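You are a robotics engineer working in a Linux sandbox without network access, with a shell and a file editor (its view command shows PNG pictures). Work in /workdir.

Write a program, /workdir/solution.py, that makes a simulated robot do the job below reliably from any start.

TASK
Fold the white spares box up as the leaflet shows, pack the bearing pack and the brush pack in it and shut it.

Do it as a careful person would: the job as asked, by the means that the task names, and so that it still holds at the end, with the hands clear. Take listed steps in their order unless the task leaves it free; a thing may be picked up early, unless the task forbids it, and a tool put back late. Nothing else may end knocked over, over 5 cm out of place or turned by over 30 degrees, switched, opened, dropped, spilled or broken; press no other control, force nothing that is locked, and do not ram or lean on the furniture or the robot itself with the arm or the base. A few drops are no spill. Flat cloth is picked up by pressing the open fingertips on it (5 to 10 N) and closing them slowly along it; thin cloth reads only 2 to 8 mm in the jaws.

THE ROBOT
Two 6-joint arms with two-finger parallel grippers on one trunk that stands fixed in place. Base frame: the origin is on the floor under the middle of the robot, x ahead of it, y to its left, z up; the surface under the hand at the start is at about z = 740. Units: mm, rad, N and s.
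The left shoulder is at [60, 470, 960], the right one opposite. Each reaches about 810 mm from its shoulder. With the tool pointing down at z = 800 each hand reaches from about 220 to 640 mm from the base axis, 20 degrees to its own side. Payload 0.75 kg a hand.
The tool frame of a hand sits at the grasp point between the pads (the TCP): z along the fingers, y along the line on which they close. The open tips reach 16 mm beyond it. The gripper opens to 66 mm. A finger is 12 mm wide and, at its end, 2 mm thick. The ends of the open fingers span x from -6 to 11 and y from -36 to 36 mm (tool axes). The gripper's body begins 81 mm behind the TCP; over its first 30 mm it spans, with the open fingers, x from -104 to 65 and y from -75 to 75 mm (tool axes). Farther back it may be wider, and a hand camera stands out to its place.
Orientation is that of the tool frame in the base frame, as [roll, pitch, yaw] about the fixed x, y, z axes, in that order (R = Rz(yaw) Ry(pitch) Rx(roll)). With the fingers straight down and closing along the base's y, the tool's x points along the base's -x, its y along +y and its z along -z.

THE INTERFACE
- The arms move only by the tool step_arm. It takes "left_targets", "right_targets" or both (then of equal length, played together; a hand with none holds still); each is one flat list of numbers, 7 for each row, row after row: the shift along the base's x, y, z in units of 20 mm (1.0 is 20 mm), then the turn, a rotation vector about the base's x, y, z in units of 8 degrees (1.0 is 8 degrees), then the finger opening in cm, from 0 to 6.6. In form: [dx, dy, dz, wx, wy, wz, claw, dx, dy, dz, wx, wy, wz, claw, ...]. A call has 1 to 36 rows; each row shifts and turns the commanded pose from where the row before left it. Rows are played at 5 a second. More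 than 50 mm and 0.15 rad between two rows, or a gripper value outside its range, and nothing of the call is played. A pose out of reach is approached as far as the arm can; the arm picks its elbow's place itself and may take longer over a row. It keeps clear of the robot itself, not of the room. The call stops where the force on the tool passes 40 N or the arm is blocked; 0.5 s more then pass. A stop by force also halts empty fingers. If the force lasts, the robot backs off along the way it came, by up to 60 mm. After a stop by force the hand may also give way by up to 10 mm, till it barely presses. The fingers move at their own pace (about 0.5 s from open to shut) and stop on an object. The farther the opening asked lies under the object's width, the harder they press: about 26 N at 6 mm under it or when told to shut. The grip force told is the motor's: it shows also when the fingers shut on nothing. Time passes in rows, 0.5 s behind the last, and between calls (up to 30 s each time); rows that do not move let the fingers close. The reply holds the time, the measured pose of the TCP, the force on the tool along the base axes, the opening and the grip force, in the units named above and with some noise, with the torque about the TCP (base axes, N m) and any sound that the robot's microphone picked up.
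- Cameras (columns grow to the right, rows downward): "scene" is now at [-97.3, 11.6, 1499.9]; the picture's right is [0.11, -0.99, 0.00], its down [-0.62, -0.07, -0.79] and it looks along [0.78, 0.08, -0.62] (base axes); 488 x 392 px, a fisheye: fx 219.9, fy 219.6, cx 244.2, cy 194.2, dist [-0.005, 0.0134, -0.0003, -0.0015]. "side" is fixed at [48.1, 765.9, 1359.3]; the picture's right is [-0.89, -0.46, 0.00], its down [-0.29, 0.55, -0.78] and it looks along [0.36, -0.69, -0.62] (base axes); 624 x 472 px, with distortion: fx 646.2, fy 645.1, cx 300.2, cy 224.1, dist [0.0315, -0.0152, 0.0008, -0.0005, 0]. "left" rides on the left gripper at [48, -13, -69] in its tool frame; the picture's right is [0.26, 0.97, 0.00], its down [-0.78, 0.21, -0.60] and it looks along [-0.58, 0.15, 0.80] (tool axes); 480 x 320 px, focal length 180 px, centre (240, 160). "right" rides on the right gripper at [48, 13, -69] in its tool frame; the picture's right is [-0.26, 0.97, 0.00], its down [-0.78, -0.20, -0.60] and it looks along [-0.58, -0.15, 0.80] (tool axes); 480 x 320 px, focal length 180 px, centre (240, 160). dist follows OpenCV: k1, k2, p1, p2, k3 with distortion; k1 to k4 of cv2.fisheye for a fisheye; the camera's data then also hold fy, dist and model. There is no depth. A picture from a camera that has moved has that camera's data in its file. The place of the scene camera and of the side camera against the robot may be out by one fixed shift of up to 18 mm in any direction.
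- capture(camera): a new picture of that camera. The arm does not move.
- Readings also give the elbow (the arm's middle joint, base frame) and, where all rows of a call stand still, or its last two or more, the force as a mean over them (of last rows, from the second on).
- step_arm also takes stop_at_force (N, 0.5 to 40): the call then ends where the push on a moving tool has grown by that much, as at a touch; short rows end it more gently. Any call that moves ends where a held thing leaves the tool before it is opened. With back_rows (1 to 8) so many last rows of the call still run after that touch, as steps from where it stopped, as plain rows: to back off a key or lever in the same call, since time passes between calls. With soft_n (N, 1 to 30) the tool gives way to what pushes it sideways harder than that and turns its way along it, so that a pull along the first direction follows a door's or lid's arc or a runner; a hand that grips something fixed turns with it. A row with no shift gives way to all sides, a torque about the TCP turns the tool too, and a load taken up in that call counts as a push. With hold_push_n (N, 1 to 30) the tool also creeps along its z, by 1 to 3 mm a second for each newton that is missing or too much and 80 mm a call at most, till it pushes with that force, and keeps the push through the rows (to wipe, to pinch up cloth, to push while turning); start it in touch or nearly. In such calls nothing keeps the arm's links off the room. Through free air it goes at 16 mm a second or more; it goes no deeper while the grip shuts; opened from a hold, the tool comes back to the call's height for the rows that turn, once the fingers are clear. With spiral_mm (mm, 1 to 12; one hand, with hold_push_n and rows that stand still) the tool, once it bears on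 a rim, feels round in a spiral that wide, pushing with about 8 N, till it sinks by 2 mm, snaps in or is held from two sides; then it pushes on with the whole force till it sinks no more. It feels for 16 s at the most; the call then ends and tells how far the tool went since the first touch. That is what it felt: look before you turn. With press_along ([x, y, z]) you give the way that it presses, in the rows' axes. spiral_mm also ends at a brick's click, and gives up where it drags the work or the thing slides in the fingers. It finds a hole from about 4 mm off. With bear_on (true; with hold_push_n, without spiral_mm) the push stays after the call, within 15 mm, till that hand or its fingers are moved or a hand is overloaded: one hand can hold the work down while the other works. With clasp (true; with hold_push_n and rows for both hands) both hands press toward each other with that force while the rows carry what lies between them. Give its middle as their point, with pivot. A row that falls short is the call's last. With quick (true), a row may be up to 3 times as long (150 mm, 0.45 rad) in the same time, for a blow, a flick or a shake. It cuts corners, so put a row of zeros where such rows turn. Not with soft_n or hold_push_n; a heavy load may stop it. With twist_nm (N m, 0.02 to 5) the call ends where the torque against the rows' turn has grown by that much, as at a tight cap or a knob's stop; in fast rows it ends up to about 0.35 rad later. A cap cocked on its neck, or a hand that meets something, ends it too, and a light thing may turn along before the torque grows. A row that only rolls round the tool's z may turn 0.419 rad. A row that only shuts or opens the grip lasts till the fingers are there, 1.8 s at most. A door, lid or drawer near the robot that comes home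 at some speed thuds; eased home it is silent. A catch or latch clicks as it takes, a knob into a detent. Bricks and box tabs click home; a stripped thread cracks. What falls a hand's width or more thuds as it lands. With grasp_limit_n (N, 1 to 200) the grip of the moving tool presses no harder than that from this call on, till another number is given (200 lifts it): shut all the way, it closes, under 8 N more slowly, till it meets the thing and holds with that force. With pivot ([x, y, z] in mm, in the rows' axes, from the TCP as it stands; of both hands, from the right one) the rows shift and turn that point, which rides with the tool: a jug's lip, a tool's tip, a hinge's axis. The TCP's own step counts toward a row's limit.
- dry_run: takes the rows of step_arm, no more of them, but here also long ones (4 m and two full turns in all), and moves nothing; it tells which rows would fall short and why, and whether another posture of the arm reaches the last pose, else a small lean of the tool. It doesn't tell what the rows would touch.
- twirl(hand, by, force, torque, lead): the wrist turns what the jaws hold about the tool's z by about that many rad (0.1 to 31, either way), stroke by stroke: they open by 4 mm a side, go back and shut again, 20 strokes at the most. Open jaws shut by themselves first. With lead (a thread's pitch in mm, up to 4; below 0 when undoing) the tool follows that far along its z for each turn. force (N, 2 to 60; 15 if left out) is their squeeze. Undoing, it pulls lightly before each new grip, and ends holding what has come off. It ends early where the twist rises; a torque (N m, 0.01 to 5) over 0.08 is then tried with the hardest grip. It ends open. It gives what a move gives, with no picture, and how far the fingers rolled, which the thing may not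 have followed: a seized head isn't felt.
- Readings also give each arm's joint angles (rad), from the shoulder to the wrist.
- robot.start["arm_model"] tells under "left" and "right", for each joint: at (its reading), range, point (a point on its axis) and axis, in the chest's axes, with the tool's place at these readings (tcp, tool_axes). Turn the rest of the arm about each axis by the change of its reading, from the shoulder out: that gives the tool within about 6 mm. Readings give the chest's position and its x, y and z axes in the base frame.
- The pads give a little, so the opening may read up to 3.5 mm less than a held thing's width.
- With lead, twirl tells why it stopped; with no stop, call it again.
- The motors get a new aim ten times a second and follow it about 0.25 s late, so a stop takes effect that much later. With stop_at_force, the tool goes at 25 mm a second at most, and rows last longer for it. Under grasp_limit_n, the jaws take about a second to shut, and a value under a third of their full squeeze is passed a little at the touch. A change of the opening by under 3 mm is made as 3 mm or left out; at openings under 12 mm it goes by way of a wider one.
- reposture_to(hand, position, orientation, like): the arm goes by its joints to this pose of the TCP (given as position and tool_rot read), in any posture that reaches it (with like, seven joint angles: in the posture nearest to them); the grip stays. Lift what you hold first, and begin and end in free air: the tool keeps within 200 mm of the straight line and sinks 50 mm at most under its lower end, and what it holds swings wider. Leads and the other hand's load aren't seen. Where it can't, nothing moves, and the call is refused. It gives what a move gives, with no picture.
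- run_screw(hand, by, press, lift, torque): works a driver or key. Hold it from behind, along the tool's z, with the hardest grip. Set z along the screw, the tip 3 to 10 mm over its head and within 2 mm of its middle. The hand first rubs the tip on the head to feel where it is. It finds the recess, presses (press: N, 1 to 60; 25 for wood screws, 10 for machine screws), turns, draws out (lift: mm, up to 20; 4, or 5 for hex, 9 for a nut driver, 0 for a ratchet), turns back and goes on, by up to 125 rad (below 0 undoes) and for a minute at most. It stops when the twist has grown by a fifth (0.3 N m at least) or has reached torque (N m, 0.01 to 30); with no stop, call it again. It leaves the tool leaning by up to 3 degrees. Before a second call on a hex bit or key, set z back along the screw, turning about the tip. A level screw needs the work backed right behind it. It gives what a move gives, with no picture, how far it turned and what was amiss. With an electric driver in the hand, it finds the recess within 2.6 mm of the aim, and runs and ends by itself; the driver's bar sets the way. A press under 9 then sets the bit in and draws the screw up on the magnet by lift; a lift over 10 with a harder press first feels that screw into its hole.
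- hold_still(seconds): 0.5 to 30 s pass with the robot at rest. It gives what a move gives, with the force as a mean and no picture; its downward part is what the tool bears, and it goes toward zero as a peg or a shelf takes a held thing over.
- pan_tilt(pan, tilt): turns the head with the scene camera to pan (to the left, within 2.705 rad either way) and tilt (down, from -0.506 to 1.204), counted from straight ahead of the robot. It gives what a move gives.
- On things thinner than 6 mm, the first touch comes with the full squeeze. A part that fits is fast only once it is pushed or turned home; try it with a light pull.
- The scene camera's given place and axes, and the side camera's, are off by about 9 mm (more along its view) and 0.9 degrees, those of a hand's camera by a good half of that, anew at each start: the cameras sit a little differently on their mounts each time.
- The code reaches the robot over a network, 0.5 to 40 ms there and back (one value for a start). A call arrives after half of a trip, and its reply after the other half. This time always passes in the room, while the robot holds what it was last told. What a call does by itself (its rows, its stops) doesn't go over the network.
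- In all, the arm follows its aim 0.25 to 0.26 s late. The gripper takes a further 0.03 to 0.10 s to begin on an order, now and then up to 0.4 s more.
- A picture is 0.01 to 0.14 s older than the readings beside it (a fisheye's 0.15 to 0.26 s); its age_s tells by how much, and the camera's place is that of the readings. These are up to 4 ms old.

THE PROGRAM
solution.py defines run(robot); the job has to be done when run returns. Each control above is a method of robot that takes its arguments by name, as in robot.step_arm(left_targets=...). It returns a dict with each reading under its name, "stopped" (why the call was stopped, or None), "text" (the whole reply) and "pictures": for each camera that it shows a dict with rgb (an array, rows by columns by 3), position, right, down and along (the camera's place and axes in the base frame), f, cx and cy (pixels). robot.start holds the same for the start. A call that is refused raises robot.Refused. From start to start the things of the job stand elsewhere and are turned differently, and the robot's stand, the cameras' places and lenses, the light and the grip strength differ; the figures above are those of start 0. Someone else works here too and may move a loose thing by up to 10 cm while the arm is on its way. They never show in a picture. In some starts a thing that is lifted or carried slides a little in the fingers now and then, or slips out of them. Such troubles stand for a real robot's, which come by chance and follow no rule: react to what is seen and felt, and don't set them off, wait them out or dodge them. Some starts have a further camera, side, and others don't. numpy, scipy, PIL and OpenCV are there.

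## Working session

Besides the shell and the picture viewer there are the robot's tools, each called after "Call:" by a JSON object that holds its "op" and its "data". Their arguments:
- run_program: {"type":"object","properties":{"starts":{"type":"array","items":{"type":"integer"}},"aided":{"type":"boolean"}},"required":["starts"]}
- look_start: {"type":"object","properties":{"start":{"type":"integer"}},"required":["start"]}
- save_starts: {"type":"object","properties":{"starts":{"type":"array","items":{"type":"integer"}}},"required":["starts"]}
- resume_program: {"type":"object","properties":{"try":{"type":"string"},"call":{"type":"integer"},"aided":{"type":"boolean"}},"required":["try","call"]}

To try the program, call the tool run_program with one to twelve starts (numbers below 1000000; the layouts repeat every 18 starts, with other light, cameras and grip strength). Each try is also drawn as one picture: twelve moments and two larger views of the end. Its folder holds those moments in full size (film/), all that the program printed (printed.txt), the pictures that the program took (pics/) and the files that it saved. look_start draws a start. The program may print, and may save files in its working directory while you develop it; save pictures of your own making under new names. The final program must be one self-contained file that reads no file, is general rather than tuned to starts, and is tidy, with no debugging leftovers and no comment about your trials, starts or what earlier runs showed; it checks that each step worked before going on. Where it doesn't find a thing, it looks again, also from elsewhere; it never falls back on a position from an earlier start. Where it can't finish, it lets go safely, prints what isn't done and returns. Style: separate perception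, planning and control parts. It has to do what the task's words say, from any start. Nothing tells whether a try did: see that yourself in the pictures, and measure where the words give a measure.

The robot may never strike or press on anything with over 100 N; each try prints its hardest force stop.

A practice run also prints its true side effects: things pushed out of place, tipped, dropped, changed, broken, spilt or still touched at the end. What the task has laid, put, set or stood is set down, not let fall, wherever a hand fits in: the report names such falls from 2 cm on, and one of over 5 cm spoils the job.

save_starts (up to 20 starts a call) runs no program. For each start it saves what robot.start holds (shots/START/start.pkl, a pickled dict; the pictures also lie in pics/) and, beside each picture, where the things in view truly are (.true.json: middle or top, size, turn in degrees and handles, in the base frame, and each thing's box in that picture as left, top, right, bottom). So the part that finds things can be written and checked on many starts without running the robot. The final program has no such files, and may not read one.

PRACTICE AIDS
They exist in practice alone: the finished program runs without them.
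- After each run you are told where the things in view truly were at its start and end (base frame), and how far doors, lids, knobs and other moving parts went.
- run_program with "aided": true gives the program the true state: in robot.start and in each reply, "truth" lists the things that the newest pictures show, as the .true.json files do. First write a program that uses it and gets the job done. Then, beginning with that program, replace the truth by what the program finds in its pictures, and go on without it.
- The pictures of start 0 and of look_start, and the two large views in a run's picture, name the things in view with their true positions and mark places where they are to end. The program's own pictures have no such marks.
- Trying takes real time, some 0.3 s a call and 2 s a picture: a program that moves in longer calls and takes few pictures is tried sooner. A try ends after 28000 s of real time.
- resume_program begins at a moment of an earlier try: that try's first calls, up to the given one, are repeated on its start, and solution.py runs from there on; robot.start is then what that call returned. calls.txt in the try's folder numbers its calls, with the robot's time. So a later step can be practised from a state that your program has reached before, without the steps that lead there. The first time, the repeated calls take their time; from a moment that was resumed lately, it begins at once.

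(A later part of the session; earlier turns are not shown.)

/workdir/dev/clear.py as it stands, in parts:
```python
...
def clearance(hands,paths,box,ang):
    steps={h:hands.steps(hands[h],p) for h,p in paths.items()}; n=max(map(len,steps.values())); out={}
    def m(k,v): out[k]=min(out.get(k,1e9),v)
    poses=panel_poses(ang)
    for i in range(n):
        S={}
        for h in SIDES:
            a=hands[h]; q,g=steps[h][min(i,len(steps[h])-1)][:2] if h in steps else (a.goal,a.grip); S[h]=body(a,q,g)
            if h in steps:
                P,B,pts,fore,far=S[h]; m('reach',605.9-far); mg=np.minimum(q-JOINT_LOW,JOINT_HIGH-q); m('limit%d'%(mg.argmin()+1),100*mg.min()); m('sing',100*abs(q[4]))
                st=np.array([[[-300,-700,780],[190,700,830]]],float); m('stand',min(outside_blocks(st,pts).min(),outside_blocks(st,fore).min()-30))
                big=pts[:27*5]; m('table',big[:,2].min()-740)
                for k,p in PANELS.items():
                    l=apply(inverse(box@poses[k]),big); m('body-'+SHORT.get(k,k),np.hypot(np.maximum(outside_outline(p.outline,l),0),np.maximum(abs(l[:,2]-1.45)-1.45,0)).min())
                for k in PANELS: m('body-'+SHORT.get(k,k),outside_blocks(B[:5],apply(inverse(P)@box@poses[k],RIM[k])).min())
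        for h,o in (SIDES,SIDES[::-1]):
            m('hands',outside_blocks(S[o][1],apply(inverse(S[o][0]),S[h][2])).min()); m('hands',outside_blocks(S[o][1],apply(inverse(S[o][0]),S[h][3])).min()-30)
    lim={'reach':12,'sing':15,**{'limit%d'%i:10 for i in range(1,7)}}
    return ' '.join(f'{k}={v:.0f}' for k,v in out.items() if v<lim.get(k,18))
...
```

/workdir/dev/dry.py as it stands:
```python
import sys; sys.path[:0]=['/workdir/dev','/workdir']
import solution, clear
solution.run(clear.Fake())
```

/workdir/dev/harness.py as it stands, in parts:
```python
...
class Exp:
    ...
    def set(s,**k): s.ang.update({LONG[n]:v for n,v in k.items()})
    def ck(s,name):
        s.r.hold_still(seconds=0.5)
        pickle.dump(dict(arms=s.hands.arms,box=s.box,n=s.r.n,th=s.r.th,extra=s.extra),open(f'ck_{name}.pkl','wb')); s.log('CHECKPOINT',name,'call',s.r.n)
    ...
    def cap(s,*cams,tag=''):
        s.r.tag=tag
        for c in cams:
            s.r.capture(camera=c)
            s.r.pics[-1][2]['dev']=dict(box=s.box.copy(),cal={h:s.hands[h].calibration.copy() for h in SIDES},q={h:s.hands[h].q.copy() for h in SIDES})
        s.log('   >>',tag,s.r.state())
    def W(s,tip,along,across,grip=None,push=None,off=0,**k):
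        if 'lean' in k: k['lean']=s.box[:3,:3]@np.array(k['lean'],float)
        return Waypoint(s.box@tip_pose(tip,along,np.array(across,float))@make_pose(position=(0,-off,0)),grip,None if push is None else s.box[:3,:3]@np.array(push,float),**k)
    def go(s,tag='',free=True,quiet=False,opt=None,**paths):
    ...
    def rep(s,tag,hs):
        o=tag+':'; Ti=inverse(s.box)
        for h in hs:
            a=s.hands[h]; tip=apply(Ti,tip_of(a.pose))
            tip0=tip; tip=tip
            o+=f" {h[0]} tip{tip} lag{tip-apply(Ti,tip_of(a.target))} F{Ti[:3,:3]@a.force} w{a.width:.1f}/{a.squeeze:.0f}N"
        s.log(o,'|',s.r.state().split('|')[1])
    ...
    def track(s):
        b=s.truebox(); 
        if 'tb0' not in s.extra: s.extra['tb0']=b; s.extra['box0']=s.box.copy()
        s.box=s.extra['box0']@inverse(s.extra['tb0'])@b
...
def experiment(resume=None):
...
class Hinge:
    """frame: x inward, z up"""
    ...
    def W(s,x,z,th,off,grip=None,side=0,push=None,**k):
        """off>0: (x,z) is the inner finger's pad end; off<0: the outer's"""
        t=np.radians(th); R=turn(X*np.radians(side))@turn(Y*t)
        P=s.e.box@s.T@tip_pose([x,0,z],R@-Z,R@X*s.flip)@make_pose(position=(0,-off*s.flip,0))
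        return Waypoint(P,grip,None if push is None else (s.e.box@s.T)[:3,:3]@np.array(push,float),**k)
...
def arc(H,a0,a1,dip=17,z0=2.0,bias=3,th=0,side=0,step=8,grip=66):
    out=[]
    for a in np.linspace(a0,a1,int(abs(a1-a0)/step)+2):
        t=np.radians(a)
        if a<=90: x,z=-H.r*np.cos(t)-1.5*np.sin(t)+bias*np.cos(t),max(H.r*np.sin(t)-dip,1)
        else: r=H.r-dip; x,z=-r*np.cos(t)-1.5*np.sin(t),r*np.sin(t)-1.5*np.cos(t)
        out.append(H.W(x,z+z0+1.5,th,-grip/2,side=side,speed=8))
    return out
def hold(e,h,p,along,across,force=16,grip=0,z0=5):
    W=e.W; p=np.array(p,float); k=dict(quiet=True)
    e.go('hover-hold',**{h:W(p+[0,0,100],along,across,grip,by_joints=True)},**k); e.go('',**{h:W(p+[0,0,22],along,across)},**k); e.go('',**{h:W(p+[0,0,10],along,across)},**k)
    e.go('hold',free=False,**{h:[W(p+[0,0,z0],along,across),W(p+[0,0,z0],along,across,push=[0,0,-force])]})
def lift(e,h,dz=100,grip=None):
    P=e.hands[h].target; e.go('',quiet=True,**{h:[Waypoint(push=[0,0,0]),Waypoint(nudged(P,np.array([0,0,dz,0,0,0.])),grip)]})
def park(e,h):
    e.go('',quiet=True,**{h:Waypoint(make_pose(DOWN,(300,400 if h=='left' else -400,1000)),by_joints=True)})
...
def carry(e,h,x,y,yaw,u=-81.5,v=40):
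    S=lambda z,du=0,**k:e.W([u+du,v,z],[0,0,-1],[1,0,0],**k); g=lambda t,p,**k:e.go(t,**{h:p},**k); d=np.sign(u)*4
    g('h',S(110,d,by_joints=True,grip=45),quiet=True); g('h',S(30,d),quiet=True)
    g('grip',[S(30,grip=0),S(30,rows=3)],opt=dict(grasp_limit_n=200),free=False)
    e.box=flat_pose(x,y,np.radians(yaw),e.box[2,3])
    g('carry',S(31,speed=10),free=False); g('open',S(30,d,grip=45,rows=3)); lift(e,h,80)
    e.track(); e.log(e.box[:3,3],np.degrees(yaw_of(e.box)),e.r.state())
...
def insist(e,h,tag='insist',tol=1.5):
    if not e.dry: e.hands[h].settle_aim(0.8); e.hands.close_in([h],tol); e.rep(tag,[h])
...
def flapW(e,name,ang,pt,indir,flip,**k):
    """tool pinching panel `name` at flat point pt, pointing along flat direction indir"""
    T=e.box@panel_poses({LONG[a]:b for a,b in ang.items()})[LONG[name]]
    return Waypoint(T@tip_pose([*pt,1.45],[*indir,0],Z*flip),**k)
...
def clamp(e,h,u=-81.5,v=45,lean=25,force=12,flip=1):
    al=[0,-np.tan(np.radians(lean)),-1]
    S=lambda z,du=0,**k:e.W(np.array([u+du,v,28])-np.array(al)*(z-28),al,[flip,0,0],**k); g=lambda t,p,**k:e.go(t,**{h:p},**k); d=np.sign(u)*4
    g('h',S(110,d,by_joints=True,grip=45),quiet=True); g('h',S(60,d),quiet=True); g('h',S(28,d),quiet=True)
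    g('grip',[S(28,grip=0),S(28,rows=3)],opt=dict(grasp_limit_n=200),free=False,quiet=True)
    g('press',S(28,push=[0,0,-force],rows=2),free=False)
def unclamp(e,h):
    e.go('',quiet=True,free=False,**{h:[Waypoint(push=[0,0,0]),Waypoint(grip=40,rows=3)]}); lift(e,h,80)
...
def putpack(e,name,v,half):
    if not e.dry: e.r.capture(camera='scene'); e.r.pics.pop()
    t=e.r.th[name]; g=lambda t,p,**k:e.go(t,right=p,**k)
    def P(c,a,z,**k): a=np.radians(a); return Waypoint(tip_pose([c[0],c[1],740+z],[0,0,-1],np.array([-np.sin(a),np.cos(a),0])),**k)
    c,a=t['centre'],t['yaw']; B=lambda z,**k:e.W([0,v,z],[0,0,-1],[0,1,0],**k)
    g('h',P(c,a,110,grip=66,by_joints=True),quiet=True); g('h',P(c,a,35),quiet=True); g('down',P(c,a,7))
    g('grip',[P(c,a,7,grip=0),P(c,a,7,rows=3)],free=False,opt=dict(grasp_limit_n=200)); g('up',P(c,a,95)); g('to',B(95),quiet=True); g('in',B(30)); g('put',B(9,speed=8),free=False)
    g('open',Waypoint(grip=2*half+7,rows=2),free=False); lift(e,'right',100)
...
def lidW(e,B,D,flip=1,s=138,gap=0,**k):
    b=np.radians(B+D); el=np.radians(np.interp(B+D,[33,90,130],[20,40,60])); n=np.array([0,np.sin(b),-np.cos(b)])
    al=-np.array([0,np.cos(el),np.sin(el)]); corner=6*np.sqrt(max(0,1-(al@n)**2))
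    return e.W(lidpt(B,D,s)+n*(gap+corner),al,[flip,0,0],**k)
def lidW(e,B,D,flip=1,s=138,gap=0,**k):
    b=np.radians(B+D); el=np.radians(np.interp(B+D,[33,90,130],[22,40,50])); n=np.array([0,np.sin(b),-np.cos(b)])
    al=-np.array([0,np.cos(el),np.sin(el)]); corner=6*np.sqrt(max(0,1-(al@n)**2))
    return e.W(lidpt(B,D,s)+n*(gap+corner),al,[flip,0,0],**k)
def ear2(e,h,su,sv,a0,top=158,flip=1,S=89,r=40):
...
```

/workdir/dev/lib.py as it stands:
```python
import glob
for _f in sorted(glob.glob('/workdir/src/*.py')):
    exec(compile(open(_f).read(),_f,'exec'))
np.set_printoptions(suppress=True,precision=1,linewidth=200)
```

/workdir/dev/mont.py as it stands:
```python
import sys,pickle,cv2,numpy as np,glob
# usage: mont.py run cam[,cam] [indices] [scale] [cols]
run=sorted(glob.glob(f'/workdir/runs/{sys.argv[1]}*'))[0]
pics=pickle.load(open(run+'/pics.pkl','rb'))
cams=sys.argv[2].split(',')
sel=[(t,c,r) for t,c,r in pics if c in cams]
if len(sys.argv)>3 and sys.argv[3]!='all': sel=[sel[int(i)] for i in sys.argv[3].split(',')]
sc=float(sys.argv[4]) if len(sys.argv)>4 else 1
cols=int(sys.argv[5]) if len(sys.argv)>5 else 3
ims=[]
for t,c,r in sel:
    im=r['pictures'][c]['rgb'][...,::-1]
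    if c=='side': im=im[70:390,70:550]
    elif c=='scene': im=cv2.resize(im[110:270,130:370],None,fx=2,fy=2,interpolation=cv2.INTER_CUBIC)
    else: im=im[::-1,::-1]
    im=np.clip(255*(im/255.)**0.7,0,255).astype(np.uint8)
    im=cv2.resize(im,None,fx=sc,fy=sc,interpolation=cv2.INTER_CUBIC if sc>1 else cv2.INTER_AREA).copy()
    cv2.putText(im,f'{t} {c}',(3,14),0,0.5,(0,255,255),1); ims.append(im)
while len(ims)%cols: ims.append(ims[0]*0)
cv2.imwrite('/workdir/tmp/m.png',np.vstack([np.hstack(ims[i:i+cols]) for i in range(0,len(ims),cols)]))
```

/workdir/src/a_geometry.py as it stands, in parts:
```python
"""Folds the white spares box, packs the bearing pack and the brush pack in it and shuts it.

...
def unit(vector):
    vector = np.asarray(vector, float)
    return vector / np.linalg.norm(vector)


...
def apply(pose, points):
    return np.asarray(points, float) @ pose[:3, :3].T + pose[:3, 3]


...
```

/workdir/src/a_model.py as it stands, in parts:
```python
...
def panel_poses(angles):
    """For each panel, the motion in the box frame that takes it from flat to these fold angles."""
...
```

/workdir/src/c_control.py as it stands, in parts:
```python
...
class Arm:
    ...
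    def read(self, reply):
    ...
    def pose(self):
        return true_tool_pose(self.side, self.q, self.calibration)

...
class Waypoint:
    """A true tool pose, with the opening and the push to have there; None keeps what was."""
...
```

View /workdir/tmp/m.png

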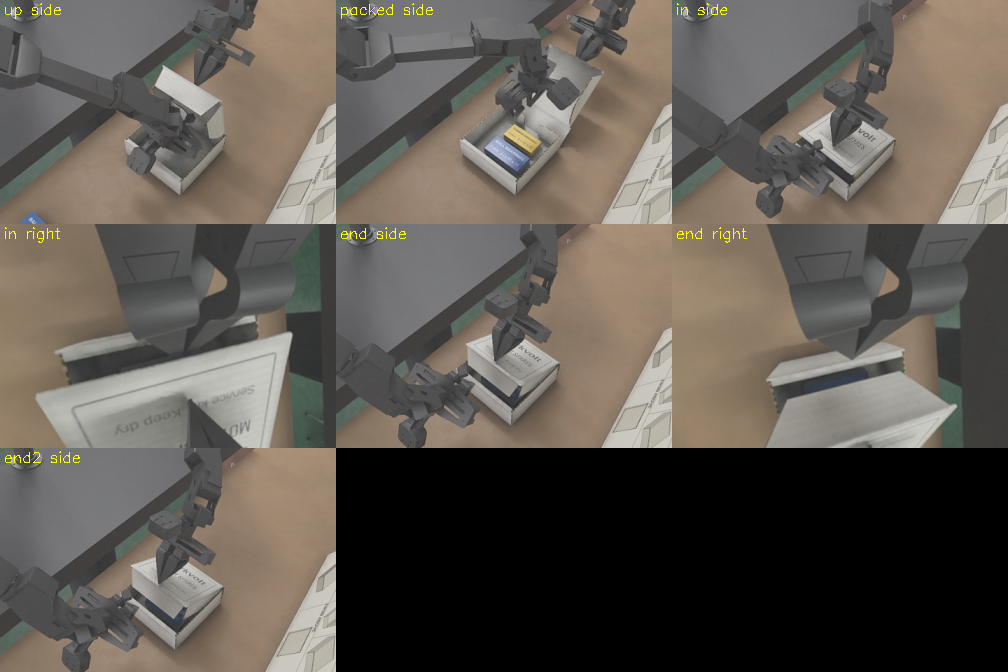

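```bash
cd /workdir && cat >> dev/harness.py <<'EOF'
def over2(e,h,H,name,top=165,th=0,side=0,a0=20,wait=8):
    G=lambda t,p,**k:e.go(t,**{h:p},**k); k=dict(th=th,side=side)
    G('h1',H.W(-H.r-8,90,th,-33,66,side=side,by_joints=True),quiet=True); G('h2',H.W(-H.r-8,10,th,-33,side=side),quiet=True)
    G('over',arc(H,a0,top,**k),free=False); insist(e,h); e.r.hold_still(seconds=wait)
    G('rel',arc(H,top,0.6*top-10,bias=-6,**k),free=False); lift(e,h,80); e.set(**{name:0.6*top})
def flappt(B,D,K,r,out=0):
    return apply(panel_poses({'back wall':B,'lid':D,'lid flap':K})['lid flap'],[0,290+r,-out])
EOF
cat > solution.py <<'EOF'
import sys; sys.path.insert(0,'/workdir/dev')
from harness import *
def E(e,v,z,el,**k): el=np.radians(el); return e.W([0,v,z],-np.array([0,np.cos(el),np.sin(el)]),[1,0,0],**k)
@experiment(('030','rolled3'))
def run(e):
    L=lambda t,p,free=False,**k:e.go(t,free=free,left=p,**k); G=lambda t,p,free=False,**k:e.go(t,free=free,right=p,**k)
    HH={'LW':Hinge(e,'LW',10,1),'RW':Hinge(e,'RW',-10,-1)}
    over2(e,'left',Hinge(e,'K',0,-1),'K',top=95,th=-20)
    for n,sg in (('LW',1),('RW',-1)): over2(e,'left',HH[n],n,top=146,side=-15*sg)
    park(e,'left'); lift(e,'right'); e.track(); carry(e,'right',385,-30,0,v=0)
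    clamp(e,'right',81.5,-40,-32,flip=1); ear2(e,'left',-1,1,72,flip=-1); park(e,'left'); unclamp(e,'right'); e.track()
    hold(e,'right',(0,15,0),[0,0.37,-1],[1,0,0]); e.ck('held')
    def P(B,up=0,pull=0,**k):
        b=np.radians(B); r=np.array([0,np.cos(b),np.sin(b)]); w=flapW(e,'K',{'B':B,'K':57-B/12},(-0.4*up,290+22+up),(0.4,-1),1,**k); w.pose[:3,3]+=e.box[:3,:3]@r*pull; return w
    L('h',P(0,70,grip=30,by_joints=True),True); L('h',P(0),True); L('grip',[P(0,grip=0),P(0,rows=3)],opt=dict(grasp_limit_n=200))
    L('raise',[P(b,pull=3) for b in np.linspace(0,50,9)[1:]]); L('raise',[P(b,pull=3) for b in np.linspace(50,96,9)[1:]])
    e.set(B=90); e.r.hold_still(seconds=8); e.set(B=42); L('lower',[P(b,pull=1) for b in np.linspace(90,44,7)]); L('open',P(42,grip=30,rows=3));  L('off',P(42,50),True); lift(e,'right'); e.ck('up')
    L('behind',E(e,310,200,45,grip=0,by_joints=True),True); L('behind',lidW(e,28,0,1,s=175),True); L('under',lidW(e,33,0,1),True)
    putpack(e,'bearing pack',-19,24); putpack(e,'brush pack',37,21)
    hold(e,'right',(0,25,17),[0,0.6,-1],[1,0,0],force=10); e.ck('packed')
    L('B',[lidW(e,b,8,1,speed=15) for b in np.linspace(40,80,5)]); e.set(B=80)
    al=unit([0,1,-0.55]); R=lambda p,**k:e.W(p,al,[1,0,0],**k); RK=lambda D,K,r=28,**k:R(flappt(90,D,K,r,3),**k)
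    G('off',[Waypoint(push=[0,0,0]),e.W([0,0,70],[0,0.6,-1],[1,0,0]),R([0,-110,100])],True); G('h',R([0,-115,130]),True); e.set(B=90); L('B',lidW(e,90,10,1,speed=15))
    for d0,d1 in ((15,40),(44,52),(54,60)): e.set(D=d1); L('D',[lidW(e,90,d,1,speed=10) for d in np.linspace(d0,d1,3)])
    e.ck('half'); G('K',[RK(60,k,speed=8) for k in (50,65,80,95,112)]); e.set(K=110)
    for d0,d1 in ((63,69),(72,76)): e.set(D=d1); e.go('DK',free=False,left=[lidW(e,90,d,1,speed=10) for d in (d0,d1)],right=[RK(d,112,speed=10) for d in (d0,d1)])
    G('off',[R([0,-120,90])],True)
    L('shut',[lidW(e,90,85,1,speed=6),lidW(e,90,90,1,speed=6,push=[0,0,-8]),Waypoint(rows=3)]); e.r.hold_still(seconds=8); e.rep('held',['left']); e.ck('shut')
    lift(e,'left',100); e.r.hold_still(seconds=5); e.cap('side','right',tag='end'); e.r.hold_still(seconds=25); e.cap('side',tag='end2')
EOF
python3 dev/dry.py
```

```text
   CLEAR  body-L=15 body-LB=16 body-R=15 body-RB=18
[385.  -30.  739.5] 0.0 box [390.0, -131.0, 742.0] yaw 1.0 tilt 0 | LF=90 LB=72 I=93 L=90 T=87 F=90 LW=23 RF=90 RB=89 R=89 K=22 RW=19
   CLEAR raise sing=14
FAILURE the left hand can't reach [379.  46. 978.]
```

```bash
cd /workdir && python3 - <<'EOF'
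s=open('solution.py').read()
a=s.index("    L('raise',[P(b,pull=3) for b in np.linspace(0,50"); b=s.index("    putpack(e,'bearing")
s=s[:a]+"""    L('raise',[P(b,pull=3) for b in np.linspace(0,62,11)[1:]])
    e.set(B=55); e.r.hold_still(seconds=6); e.set(B=24); L('lower',[P(b,pull=1) for b in np.linspace(56,26,5)]); L('open',P(24,grip=30,rows=3));  L('off',P(24,50),True)
    L('behind',E(e,340,150,50,grip=0,by_joints=True),True); L('behind',E(e,320,45,25),True); L('under',E(e,268,45,24),True)
    e.set(B=90); L('B',[lidW(e,b,8,1,s=132,speed=15) for b in np.linspace(20,90,10)])
    L('D',lidW(e,90,14)); e.r.hold_still(seconds=8); e.set(B=42); L('rel',[lidW(e,b,0) for b in (80,65,50,38)]); lift(e,'right'); e.ck('up')
"""+s[b:]
open('solution.py','w').write(s)
EOF
python3 dev/dry.py
```

```text
   CLEAR  body-L=15 body-LB=16 body-R=15 body-RB=18
[385.  -30.  739.5] 0.0 box [390.0, -131.0, 742.0] yaw 1.0 tilt 0 | LF=90 LB=72 I=93 L=90 T=87 F=90 LW=23 RF=90 RB=89 R=89 K=22 RW=19
   CLEAR raise sing=14
   CLEAR rel body-K=2
   CLEAR B body-K=-0
   CLEAR DK table=16
   CLEAR shut body-D=17
held: l tip[  0.  -56.4  61.7] lag[0. 0. 0.] F[ 3.6 -0.7  0.2] w0.0/0N |  LF=90 LB=72 I=93 L=90 T=87 F=90 LW=23 RF=90 RB=89 R=89 K=22 RW=19
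   CLEAR  body-D=17
```

Call:
{"op": "resume_program", "data": {"try": "runs/030_start7", "call": 294, "aided": true}}

```text
start 7: the program ran to its end; ended at 727 s after 62 calls; force stops 0; side effects: spares box is still touched; spares box flap is still touched; picture: runs/037_start7/film.png
truly, at the start (base frame, mm): white spares box middle [476.0, 82.0, 741.0], turned 12.0 degrees; bearing pack middle [326.0, -228.0, 748.0], turned 3.0 degrees; white spares box inside top [475.0, 83.0, 743.0], turned 12.0 degrees; brush pack middle [459.0, -205.0, 748.0], turned 6.0 degrees; white spares box left front ear middle [392.0, -46.0, 741.0], turned to -0.0 degrees (shut 90.0, open 0.0); white spares box left back ear middle [346.0, 164.0, 741.0], turned to 0.0 degrees (shut 90.0, open 0.0); white spares box inner wall middle [512.0, -85.0, 741.0], turned to -0.0 degrees (shut 90.0, open 0.0); white spares box left side middle [369.0, 59.0, 741.0], turned to -0.0 degrees (shut 90.0, open 0.0); white spares box wall top middle [506.0, -55.0, 741.0], turned to -0.0 degrees (shut 90.0, open 0.0); white spares box front wall middle [499.0, -25.0, 741.0], turned to -0.0 degrees (shut 90.0, open 0.0); white spares box left lid wing middle [334.0, 273.0, 741.0], turned to 0.0 degrees (shut 90.0, open 0.0); white spares box back wall middle [453.0, 189.0, 741.0], turned to -0.0 degrees (shut 90.0, open 0.0); white spares box lid middle [430.0, 290.0, 741.0], turned to 0.0 degrees (shut 90.0, open 0.0); white spares box right front ear middle [605.0, 0.0, 741.0], turned to -0.0 degrees (shut 90.0, open 0.0); white spares box right back ear middle [559.0, 210.0, 741.0], turned to 0.0 degrees (shut 90.0, open 0.0); white spares box right side middle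 [582.0, 105.0, 741.0], turned to -0.0 degrees (shut 90.0, open 0.0)
truly, at the end (base frame, mm): white spares box middle [382.0, -34.0, 741.0], turned 0.0 degrees; bearing pack middle [311.0, -375.0, 748.0], turned 0.0 degrees; white spares box inside top [382.0, -32.0, 743.0], turned 0.0 degrees; brush pack middle [452.0, -373.0, 748.0], turned 0.0 degrees; white spares box lid flap middle [381.0, 256.0, 816.0], turned to 53.8 degrees (shut 90.0, open 0.0); white spares box left side middle [300.0, -34.0, 769.0], turned to 89.0 degrees (shut 90.0, open 0.0); white spares box right side middle [463.0, -33.0, 769.0], turned to 90.4 degrees (shut 90.0, open 0.0); white spares box inner wall middle [382.0, -108.0, 770.0], turned to 92.9 degrees (shut 90.0, open 0.0); white spares box left back ear middle [329.0, 44.0, 769.0], turned to 90.1 degrees (shut 90.0, open 0.0); white spares box right back ear middle [434.0, 45.0, 769.0], turned to 89.0 degrees (shut 90.0, open 0.0); white spares box front wall middle [382.0, -115.0, 769.0], turned to 89.5 degrees (shut 90.0, open 0.0); white spares box wall top middle [382.0, -112.0, 797.0], turned to 86.3 degrees (shut 90.0, open 0.0); white spares box back wall middle [382.0, 75.0, 746.0], turned to 9.2 degrees (shut 90.0, open 0.0); white spares box left front ear middle [330.0, -112.0, 770.0], turned to 89.6 degrees (shut 90.0, open 0.0); white spares box right front ear middle [434.0, -112.0, 769.0], turned to 89.6 degrees (shut 90.0, open 0.0); white spares box lid middle [381.0, 176.0, 772.0], turned to 7.7 degrees (shut 90.0, open 0.0)
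truly, parts that move: white spares box left front ear turns from 90 (shut) to 0 (open) degrees: -0 at the start, -0 to 89.6 on the way, 89.6 at the end; white spares box left back ear turns from 90 (shut) to 0 (open) degrees: 0 at the start, 0 to 90.1 on the way, 90.1 at the end; white spares box inner wall turns from 90 (shut) to 0 (open) degrees: -0 at the start, -0 to 92.9 on the way, 92.9 at the end; white spares box left side turns from 90 (shut) to 0 (open) degrees: -0 at the start, -0 to 89.8 on the way, 89 at the end; white spares box wall top turns from 90 (shut) to 0 (open) degrees: -0 at the start, -0 to 88.5 on the way, 86.3 at the end; white spares box front wall turns from 90 (shut) to 0 (open) degrees: -0 at the start, -0 to 89.7 on the way, 89.5 at the end; white spares box left lid wing turns from 90 (shut) to 0 (open) degrees: 0 at the start, 0 to 151.3 on the way, 84.3 at the end; white spares box back wall turns from 90 (shut) to 0 (open) degrees: -0 at the start, -0.6 to 9.2 on the way, 9.2 at the end
```

```bash
cd /workdir && cat runs/037_start7/log.txt | sed -E 's/ (LF|RF|L|R|F|LB|RB|I)=(8[6-9]|9[0-3])//g' | cut -c1-220 | grep -v -E "(down|grip|up|in|put|open|carry): r|CLEAR"; python3 dev/mont.py 037 side,right all 0.7 3
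```

```text
#297 over: l tip[  2.3 260.7  45.7] lag[ 2.3  3.  -0.1] F[-3.8  7.3  2.6] w66.1/0N |  LB=72 T=87 LW=23 K=93 RW=19
#299 insist: l tip[  0.8 257.   46.1] lag[ 0.8 -0.7  0.3] F[2.4 2.9 0. ] w66.1/0N |  LB=72 T=87 LW=23 K=100 RW=19
#301 rel: l tip[ -4.4 294.5  33.6] lag[-4.4 -2.5  0.8] F[ 2.6 -1.8  0.2] w66.1/0N |  LB=72 T=86 LW=23 K=59 RW=19
#305 over: l tip[-23.4 238.3  22.9] lag[-3.9 -1.7  1.1] F[-7.1  4.2  4.3] w66.1/0N |  LB=72 T=86 LW=140 K=59 RW=19
#308 insist: l tip[-20.  240.3  22.2] lag[-0.5  0.3  0.4] F[-3.3 -0.8 -1.7] w66.1/0N |  LB=72 T=86 LW=147 K=59 RW=19
#310 rel: l tip[-52.6 242.6  32.1] lag[ 4.4  2.6 -0.8] F[ 4.1 -3.3 -3.3] w66.1/0N |  LB=72 T=86 LW=85 K=59 RW=18
#314 over: l tip[ 27.5 240.   28.7] lag[8.  0.  6.9] F[ 5.8 -1.4  4.1] w66.1/0N |  LB=72 T=86 LW=84 K=59 RW=126
#317 insist: l tip[ 17.7 240.1  20.7] lag[-1.8  0.1 -1.1] F[ 1.3  0.2 -1.4] w66.1/0N |  LB=72 T=86 LW=84 K=59 RW=152
#319 rel: l tip[ 53.1 239.8  29.6] lag[-3.9 -0.2 -3.3] F[-5.6  4.5  1.1] w66.1/0N |  LB=72 T=86 LW=84 K=59 RW=85
#328 [384.9 -29.9 739.5] 0.1450475315473388 box [382.0, -32.0, 742.0] yaw 0.0 tilt 0 | LB=72 T=86 LW=84 K=59 RW=85
#333 press: r tip[ 84.5 -39.3  32.5] lag[3.  0.7 4.5] F[ 4.7  3.  10.2] w1.7/33N |  LB=72 T=86 LW=84 K=59 RW=85
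#336 grip: l tip[-46.3  89.4  34.6] lag[-2.3 -1.3 -1. ] F[-1.4 -0.7  4.5] w1.7/33N |  LB=72 T=86 LW=84 K=59 RW=85
#337 turn: l tip[-63.3  43.8  35.1] lag[ 3.8  2.6 -0.1] F[1.  1.6 7.6] w2.2/33N |  LB=72 T=86 LW=84 K=59 RW=85
#339 back: l tip[-43.8  73.2  35.2] lag[-1.4 -0.2 -0.5] F[ 1.6 -5.1 -0.3] w1.7/33N |  LB=72 T=86 LW=84 K=59 RW=85
#340 open: l tip[-40.8  74.3  35.2] lag[ 1.6  0.8 -0.4] F[ 2.9 -3.8 -2.6] w23.8/0N |  LB=72 T=86 LW=84 K=59 RW=85
#341 up: l tip[-43.   75.3 102.3] lag[ 0.6  1.9 -3.3] F[-0.2  0.6 -3.1] w23.8/0N |  LB=72 T=86 LW=84 K=59 RW=85
#348 hold: r tip[-0.1 14.   4.3] lag[-0.1 -1.  -0.7] F[ 1.3 -2.  19.8] w0.0/26N |  LB=72 T=86 LW=84 K=59 RW=85
#349 CHECKPOINT held call 349
#350 h: l tip[-30.6 341.7  76.7] lag[-2.6  1.6 -1.9] F[ 1.1 -0.7  1.2] w29.7/0N |  LB=72 T=86 LW=84 K=59 RW=85
#351 h: l tip[  2.6 301.8  21.5] lag[ 2.6 -0.2  1.6] F[-3.4  1.2  2.8] w29.7/0N |  LB=72 T=86 LW=84 K=59 RW=85
#352 grip: l tip[  3.5 302.6  20.3] lag[3.5 0.6 0.4] F[-3.3  6.3  5.2] w2.0/33N |  LB=72 T=86 LW=84 K=58 RW=85
#353    !! left hand out of reach, approached as far as the arm can: row 3 (row 3: joint 6 at its end (1 is at the shoulder); short by 20.0 mm and 0.07 rad)
#353 raise: l tip[  0.7 292.1  76.6] lag[0. 0. 0.] F[-0.7 -0.1 -4.6] w2.2/33N |  LB=72 T=86 LW=84 B=9 D=8 K=54 RW=85
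#353 FAILURE stopped at raise
#356    >> fail box [382.0, -34.0, 741.0] yaw 0.0 tilt 0 | T=86 LW=84 B=9 D=8 K=54 RW=85
```

View /workdir/tmp/m.png

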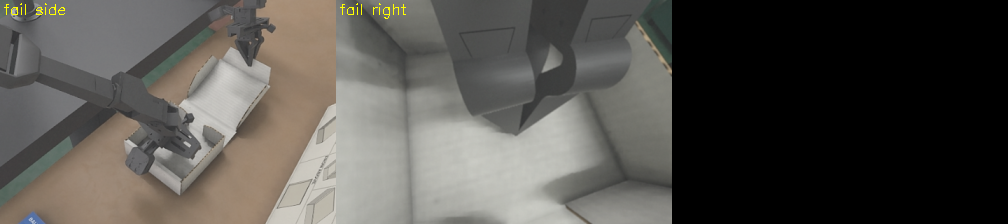

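```bash
cd /workdir && python3 - <<'EOF'
s=open('solution.py').read()
a=s.index("    HH={"); b=s.index("    def P(B,up")
s=s[:a]+s[b:]
s=s.replace("('030','rolled3')","('037','held')").replace("(-0.4*up,290+22+up),(0.4,-1)","(0.15*up,290+22+up),(-0.15,-1)")
open('solution.py','w').write(s)
EOF
sed -i "s/'sing':15/'sing':35/" dev/clear.py; python3 dev/dry.py
```

```text
FAILURE the left hand can't reach [390. 269. 822.]
```

```bash
cd /workdir && for l in 0 -0.15 -0.3; do for f in 1 -1; do echo "lean $l flip $f"; sed -i -E "s/\((-?[0-9.]+)\*up,290\+22\+up\),\((-?[0-9.]+),-1\),-?1/($(python3 -c "print(-($l))")*up,290+22+up),($l,-1),$f/" solution.py; python3 dev/dry.py | head -3 | cut -c1-100; done; done
```

```text
lean 0 flip 1
   CLEAR raise limit6=0
   CLEAR rel body-K=1
   CLEAR B body-K=0
lean 0 flip -1
   CLEAR rel body-K=1
   CLEAR B body-K=0
   CLEAR DK table=16
lean -0.15 flip 1
FAILURE the left hand can't reach [390. 269. 822.]
lean -0.15 flip -1
   CLEAR rel body-K=1
   CLEAR B body-K=0
   CLEAR DK table=16
lean -0.3 flip 1
FAILURE the left hand can't reach [392. 269. 821.]
lean -0.3 flip -1
   CLEAR raise reach=11 limit5=3
   CLEAR rel body-K=1
   CLEAR B body-K=0
```

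```bash
cd /workdir && sed -i -E "s/\((-?[0-9.]+)\*up,290\+22\+up\),\((-?[0-9.]+),-1\),-?1/(0,290+22+up),(0,-1),-1/" solution.py; python3 dev/dry.py | head -3 | cut -c1-100
```

```text
   CLEAR rel body-K=1
   CLEAR B body-K=0
   CLEAR DK table=16
```

Call:
{"op": "resume_program", "data": {"try": "runs/037_start7", "call": 349, "aided": true}}

```text
start 7: the program ran to its end; ended at 866 s after 65 calls; force stops 0; side effects: spares box lid is still touched; picture: runs/038_start7/film.png
truly, at the start (base frame, mm): white spares box middle [476.0, 82.0, 741.0], turned 12.0 degrees; bearing pack middle [326.0, -228.0, 748.0], turned 3.0 degrees; white spares box inside top [475.0, 83.0, 743.0], turned 12.0 degrees; brush pack middle [459.0, -205.0, 748.0], turned 6.0 degrees; white spares box left front ear middle [392.0, -46.0, 741.0], turned to -0.0 degrees (shut 90.0, open 0.0); white spares box left back ear middle [346.0, 164.0, 741.0], turned to 0.0 degrees (shut 90.0, open 0.0); white spares box inner wall middle [512.0, -85.0, 741.0], turned to -0.0 degrees (shut 90.0, open 0.0); white spares box left side middle [369.0, 59.0, 741.0], turned to -0.0 degrees (shut 90.0, open 0.0); white spares box wall top middle [506.0, -55.0, 741.0], turned to -0.0 degrees (shut 90.0, open 0.0); white spares box front wall middle [499.0, -25.0, 741.0], turned to -0.0 degrees (shut 90.0, open 0.0); white spares box left lid wing middle [334.0, 273.0, 741.0], turned to 0.0 degrees (shut 90.0, open 0.0); white spares box back wall middle [453.0, 189.0, 741.0], turned to -0.0 degrees (shut 90.0, open 0.0); white spares box lid middle [430.0, 290.0, 741.0], turned to 0.0 degrees (shut 90.0, open 0.0); white spares box right front ear middle [605.0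, 0.0, 741.0], turned to -0.0 degrees (shut 90.0, open 0.0); white spares box right back ear middle [559.0, 210.0, 741.0], turned to 0.0 degrees (shut 90.0, open 0.0); white spares box right side middle [582.0, 105.0, 741.0], turned to -0.0 degrees (shut 90.0, open 0.0)
truly, at the end (base frame, mm): white spares box middle [389.0, -160.0, 741.0], turned 1.0 degrees; bearing pack middle [394.0, -166.0, 751.0], turned 2.0 degrees; white spares box inside top [389.0, -158.0, 743.0], turned 1.0 degrees; brush pack middle [392.0, -107.0, 751.0], turned 1.0 degrees; white spares box lid flap middle [388.0, -129.0, 949.0], turned to 59.3 degrees (shut 90.0, open 0.0); white spares box lid middle [388.0, -87.0, 869.0], turned to 26.7 degrees (shut 90.0, open 0.0); white spares box wall top middle [390.0, -238.0, 797.0], turned to 86.1 degrees (shut 90.0, open 0.0); white spares box left lid wing middle [309.0, -109.0, 867.0], turned to 84.2 degrees (shut 90.0, open 0.0); white spares box inner wall middle [389.0, -235.0, 770.0], turned to 93.1 degrees (shut 90.0, open 0.0); white spares box front wall middle [390.0, -242.0, 769.0], turned to 89.5 degrees (shut 90.0, open 0.0); white spares box left side middle [307.0, -161.0, 769.0], turned to 89.0 degrees (shut 90.0, open 0.0); white spares box right lid wing middle [470.0, -107.0, 867.0], turned to 77.1 degrees (shut 90.0, open 0.0); white spares box right side middle [471.0, -159.0, 769.0], turned to 89.0 degrees (shut 90.0, open 0.0); white spares box left back ear middle [335.0, -82.0, 770.0], turned to 90.1 degrees (shut 90.0, open 0.0); white spares box back wall middle [388.0, -73.0, 769.0], turned to 78.4 degrees (shut 90.0, open 0.0); white spares box right back ear middle [441.0, -81.0, 770.0], turned to 89.6 degrees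 (shut 90.0, open 0.0)
truly, parts that move: white spares box left front ear turns from 90 (shut) to 0 (open) degrees: -0 at the start, -0 to -0 on the way, -0 at the end; white spares box left back ear turns from 90 (shut) to 0 (open) degrees: 0 at the start, 0 to 150.6 on the way, 90.1 at the end; white spares box inner wall turns from 90 (shut) to 0 (open) degrees: -0 at the start, -0 to 93.1 on the way, 93.1 at the end; white spares box left side turns from 90 (shut) to 0 (open) degrees: -0 at the start, -0 to 89.7 on the way, 89 at the end; white spares box wall top turns from 90 (shut) to 0 (open) degrees: -0 at the start, -0 to 86.6 on the way, 86.1 at the end; white spares box front wall turns from 90 (shut) to 0 (open) degrees: -0 at the start, -0 to 89.5 on the way, 89.5 at the end; white spares box left lid wing turns from 90 (shut) to 0 (open) degrees: 0 at the start, 0 to 151.3 on the way, 84.2 at the end; white spares box back wall turns from 90 (shut) to 0 (open) degrees: -0 at the start, -0.6 to 90.6 on the way, 78.4 at the end
```

```bash
cd /workdir && cat runs/038_start7/log.txt | sed -E 's/ (LF|RF|L|R|F|LB|RB|I)=(8[6-9]|9[0-3])//g' | cut -c1-220 | grep -v -E "(down|grip|up|in|put|open|carry): r|CLEAR"; python3 dev/mont.py 038 side,right all 0.7 3
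```

```text
#350 h: l tip[ -1.3 341.2  78.2] lag[-1.3  1.1 -0.4] F[1.4 0.4 1.9] w29.7/0N |  T=86 LW=84 K=59 RW=85
#351 h: l tip[ -1.2 301.4  20.1] lag[-1.2 -0.6  0.2] F[-4.4  1.4  2.8] w29.7/0N |  T=86 LW=84 K=59 RW=85
#352 grip: l tip[ -0.6 301.9  18.2] lag[-0.6 -0.1 -1.7] F[-7.9  6.2  5. ] w1.7/33N |  T=86 LW=84 K=58 RW=85
#353 raise: l tip[  0.1 172.1 205.6] lag[ 0.1  0.1 -2.7] F[-5.   6.  -4.7] w1.7/33N |  T=86 LW=84 B=55 D=10 K=48 RW=85
#355 lower: l tip[  0.2 273.6 115.5] lag[0.2 0.3 0.6] F[ 6.5 -2.6 -1.5] w1.7/33N |  T=86 LW=84 B=26 D=1 K=54 RW=85
#356 open: l tip[ -0.1 274.8 108.3] lag[-0.1 -1.4  0.5] F[ 1.4 -0.5  1.4] w30.5/0N |  T=86 LW=84 B=23 K=56 RW=85
#357 off: l tip[  1.9 283.  157.9] lag[ 1.9 -2.7  1. ] F[-0.6 -0.2 -3.3] w30.5/0N |  T=86 LW=84 B=23 K=56 RW=85
#358 behind: l tip[ -1.6 341.2 151.2] lag[-1.6  1.2  1.2] F[ 5.7 -0.5 -1.2] w0.0/26N |  T=86 LW=84 B=23 K=56 RW=85
#359 behind: l tip[  0.5 321.7  45.6] lag[0.5 1.7 0.6] F[-4.1 -0.4  2.3] w0.0/26N |  T=86 LW=84 B=23 K=56 RW=85
#360 under: l tip[  1.4 269.6  42.6] lag[ 1.4  1.6 -2.4] F[-3.   0.7  3.1] w0.0/26N |  T=86 LW=84 B=23 K=56 RW=85
#361 B: l tip[  0.1  67.5 186.6] lag[ 0.1 -0.5 -1.1] F[-5.   4.7  0.1] w0.0/26N |  T=86 LW=84 B=90 D=9 K=56 RW=85
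#362 D: l tip[  1.8  52.2 189. ] lag[ 1.8 -0.3 -2.3] F[-4.6  5.4  0. ] w0.0/26N |  T=86 LW=84 B=90 D=15 K=56 RW=85
#364 rel: l tip[ -1.2 235.4 114.1] lag[-1.2 -2.7 -0.4] F[ 1.4 -0.8  1.7] w0.0/26N |  T=86 LW=84 B=41 D=3 K=56 RW=85
#366 CHECKPOINT up call 366
#392 hold: r tip[ 0.4 23.1 21.5] lag[ 0.4 -1.9 -0.5] F[-0.7 -4.8 16.1] w0.0/26N |  T=86 LW=84 B=41 D=3 K=56 RW=85
#393 CHECKPOINT packed call 393
#394 B: l tip[  0.6 100.4 192.1] lag[ 0.6 -1.  -1.1] F[-4.2  4.1  0.2] w0.0/26N |  T=86 LW=84 B=81 D=8 K=56 RW=85
#395 off: r tip[  -1.7 -107.3   97.2] lag[-1.7  2.7 -2.8] F[2.3 1.3 1.8] w0.0/26N |  T=86 LW=84 B=81 D=8 K=56 RW=85
#396 h: r tip[  -0.  -114.3  132.5] lag[-0.   0.7  2.5] F[ 4.6  1.6 -3.6] w0.0/26N |  T=86 LW=84 B=81 D=8 K=56 RW=85
#397 B: l tip[  0.8  61.1 193. ] lag[ 0.8 -1.1 -0.1] F[-4.6  4.4  0.2] w0.0/26N |  T=86 LW=84 B=90 D=10 K=56 RW=85
#398 D: l tip[  1.4  -5.6 165.4] lag[ 1.4 -0.4  1.8] F[-4.6  6.5  1.2] w0.0/26N |  T=86 LW=84 B=90 D=39 K=56 RW=85
#399 D: l tip[  5.  -28.7 156.3] lag[ 5.  -2.5 13.7] F[-6.1  8.2  7. ] w0.0/26N |  T=86 LW=84 B=90 D=39 K=56 RW=84
#400 D: l tip[  6.3 -41.  146.4] lag[ 6.3 -4.4 18.9] F[-4.   8.3  8.3] w0.0/26N |  T=86 LW=84 B=90 D=39 K=56 RW=82
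#401 CHECKPOINT half call 401
#402 K: r tip[  1.  -69.1  95.6] lag[  1.   -9.4 -10.4] F[ -6.1 -11.3  -2.4] w0.0/26N |  T=86 LW=84 B=90 D=39 K=94 RW=80
#403 DK: l tip[  9.6 -51.2 142.4] lag[ 9.6 -5.2 33.4] F[-4.3  9.4 16. ] w0.0/26N r tip[ -0.1 -68.6  81.3] lag[-0.1 -3.  -2. ] F[1.3 1.  2.1] w0.0/26N |  T=86 LW=84 B=90 D=40 K=71 RW=79
#404 DK: l tip[ 11.6 -58.2 136. ] lag[11.6 -6.9 42.3] F[-5.7 13.5 19.8] w0.0/26N r tip[ -0.3 -68.2  65.8] lag[-0.3 -0.3  0.7] F[-5.  -2.5  3.9] w0.0/26N |  T=86 LW=84 B=90 D=40 K=92 RW=79
#405 off: r tip[  -1.2 -119.9   91.1] lag[-1.2  0.1  1.1] F[ 3.3  2.5 -3.4] w0.0/26N |  T=86 LW=84 B=91 D=40 K=60 RW=78
#406 shut: l tip[ 11.5 -65.9 105.6] lag[11.5 -9.5 43.9] F[-7.2 14.6 27.8] w0.0/26N |  T=86 LW=84 B=91 D=40 K=60 RW=77
#407 held: l tip[ 11.5 -65.9 105.6] lag[11.5 -9.5 43.9] F[-7.2 14.6 27.8] w0.0/26N |  T=86 LW=84 B=91 D=40 K=59 RW=77
#408 CHECKPOINT shut call 408
#412    >> end box [389.0, -160.0, 741.0] yaw 1.0 tilt 0 | T=86 LW=84 B=79 D=27 K=59 RW=77
#414    >> end2 box [389.0, -160.0, 741.0] yaw 1.0 tilt 0 | T=86 LW=84 B=78 D=27 K=59 RW=77
```

View /workdir/tmp/m.png

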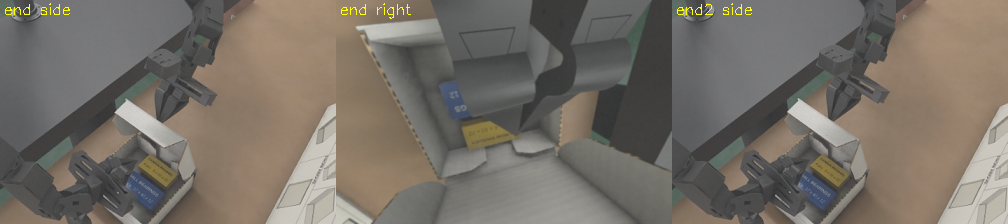

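```bash
cd /workdir && python3 - <<'EOF'
s=open('solution.py').read(); o=open('runs/037_start7/solution.py').read()
a=o.index("    HH={"); b=o.index("    def P(B,up")
s=s.replace("    def P(B,up",o[a:b].replace('top=146','top=158')+"    def P(B,up").replace("('037','held')","('030','rolled3')")
open('solution.py','w').write(s)
EOF
python3 dev/dry.py | cut -c1-100
```

```text
   CLEAR  body-L=15 body-LB=16 body-R=15 body-RB=18
[385.  -30.  739.5] 0.0 box [390.0, -131.0, 742.0] yaw 1.0 tilt 0 | LF=90 LB=72 I=93 L=90 T=87 F=90 
   CLEAR rel body-K=2
   CLEAR B body-K=-0
   CLEAR DK table=16
   CLEAR shut body-D=17
held: l tip[  0.  -56.4  61.7] lag[0. 0. 0.] F[ 3.6 -0.7  0.2] w0.0/0N |  LF=90 LB=72 I=93 L=90 T=87
   CLEAR  body-D=17
```

Call:
{"op": "resume_program", "data": {"try": "runs/030_start7", "call": 294, "aided": true}}

```text
start 7: the program ran to its end; ended at 869 s after 121 calls; force stops 0; side effects: spares box flap is still touched; picture: runs/039_start7/film.png
truly, at the start (base frame, mm): white spares box middle [476.0, 82.0, 741.0], turned 12.0 degrees; bearing pack middle [326.0, -228.0, 748.0], turned 3.0 degrees; white spares box inside top [475.0, 83.0, 743.0], turned 12.0 degrees; brush pack middle [459.0, -205.0, 748.0], turned 6.0 degrees; white spares box left front ear middle [392.0, -46.0, 741.0], turned to -0.0 degrees (shut 90.0, open 0.0); white spares box left back ear middle [346.0, 164.0, 741.0], turned to 0.0 degrees (shut 90.0, open 0.0); white spares box inner wall middle [512.0, -85.0, 741.0], turned to -0.0 degrees (shut 90.0, open 0.0); white spares box left side middle [369.0, 59.0, 741.0], turned to -0.0 degrees (shut 90.0, open 0.0); white spares box wall top middle [506.0, -55.0, 741.0], turned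 to -0.0 degrees (shut 90.0, open 0.0); white spares box front wall middle [499.0, -25.0, 741.0], turned to -0.0 degrees (shut 90.0, open 0.0); white spares box left lid wing middle [334.0, 273.0, 741.0], turned to 0.0 degrees (shut 90.0, open 0.0); white spares box back wall middle [453.0, 189.0, 741.0], turned to -0.0 degrees (shut 90.0, open 0.0); white spares box lid middle [430.0, 290.0, 741.0], turned to 0.0 degrees (shut 90.0, open 0.0); white spares box right front ear middle [605.0, 0.0, 741.0], turned to -0.0 degrees (shut 90.0, open 0.0); white spares box right back ear middle [559.0, 210.0, 741.0], turned to 0.0 degrees (shut 90.0, open 0.0); white spares box right side middle [582.0, 105.0, 741.0], turned to -0.0 degrees (shut 90.0, open 0.0)
truly, at the end (base frame, mm): white spares box middle [384.0, -27.0, 741.0], turned 0.0 degrees; bearing pack middle [385.0, -49.0, 751.0], turned 0.0 degrees; white spares box inside top [384.0, -25.0, 743.0], turned 0.0 degrees; brush pack middle [386.0, 11.0, 751.0], turned 0.0 degrees; white spares box lid flap middle [384.0, -81.0, 897.0], turned to 14.9 degrees (shut 90.0, open 0.0); white spares box wall top middle [383.0, -105.0, 797.0], turned to 86.0 degrees (shut 90.0, open 0.0); white spares box front wall middle [383.0, -109.0, 769.0], turned to 89.5 degrees (shut 90.0, open 0.0); white spares box inner wall middle [383.0, -101.0, 770.0], turned to 93.3 degrees (shut 90.0, open 0.0); white spares box lid middle [384.0, 1.0, 842.0], turned to 60.2 degrees (shut 90.0, open 0.0); white spares box right lid wing middle [460.0, -15.0, 827.0], turned to 93.2 degrees (shut 90.0, open 0.0); white spares box left lid wing middle [307.0, -14.0, 827.0], turned to 90.1 degrees (shut 90.0, open 0.0); white spares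 box left side middle [302.0, -26.0, 769.0], turned to 89.1 degrees (shut 90.0, open 0.0); white spares box right side middle [465.0, -27.0, 769.0], turned to 90.0 degrees (shut 90.0, open 0.0); white spares box back wall middle [385.0, 58.0, 769.0], turned to 82.7 degrees (shut 90.0, open 0.0); white spares box left back ear middle [332.0, 52.0, 769.0], turned to 89.1 degrees (shut 90.0, open 0.0); white spares box right back ear middle [437.0, 51.0, 769.0], turned to 89.2 degrees (shut 90.0, open 0.0)
truly, parts that move: white spares box left front ear turns from 90 (shut) to 0 (open) degrees: -0 at the start, -0 to -0 on the way, -0 at the end; white spares box left back ear turns from 90 (shut) to 0 (open) degrees: 0 at the start, 0 to 153 on the way, 89.1 at the end; white spares box inner wall turns from 90 (shut) to 0 (open) degrees: -0 at the start, -0 to 93.3 on the way, 93.3 at the end; white spares box left side turns from 90 (shut) to 0 (open) degrees: -0 at the start, -0 to 89.7 on the way, 89.1 at the end; white spares box wall top turns from 90 (shut) to 0 (open) degrees: -0 at the start, -0 to 86.6 on the way, 86 at the end; white spares box front wall turns from 90 (shut) to 0 (open) degrees: -0 at the start, -0 to 89.6 on the way, 89.5 at the end; white spares box left lid wing turns from 90 (shut) to 0 (open) degrees: 0 at the start, 0 to 161.7 on the way, 90.1 at the end; white spares box back wall turns from 90 (shut) to 0 (open) degrees: -0 at the start, -0.5 to 90.5 on the way, 82.7 at the end
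```

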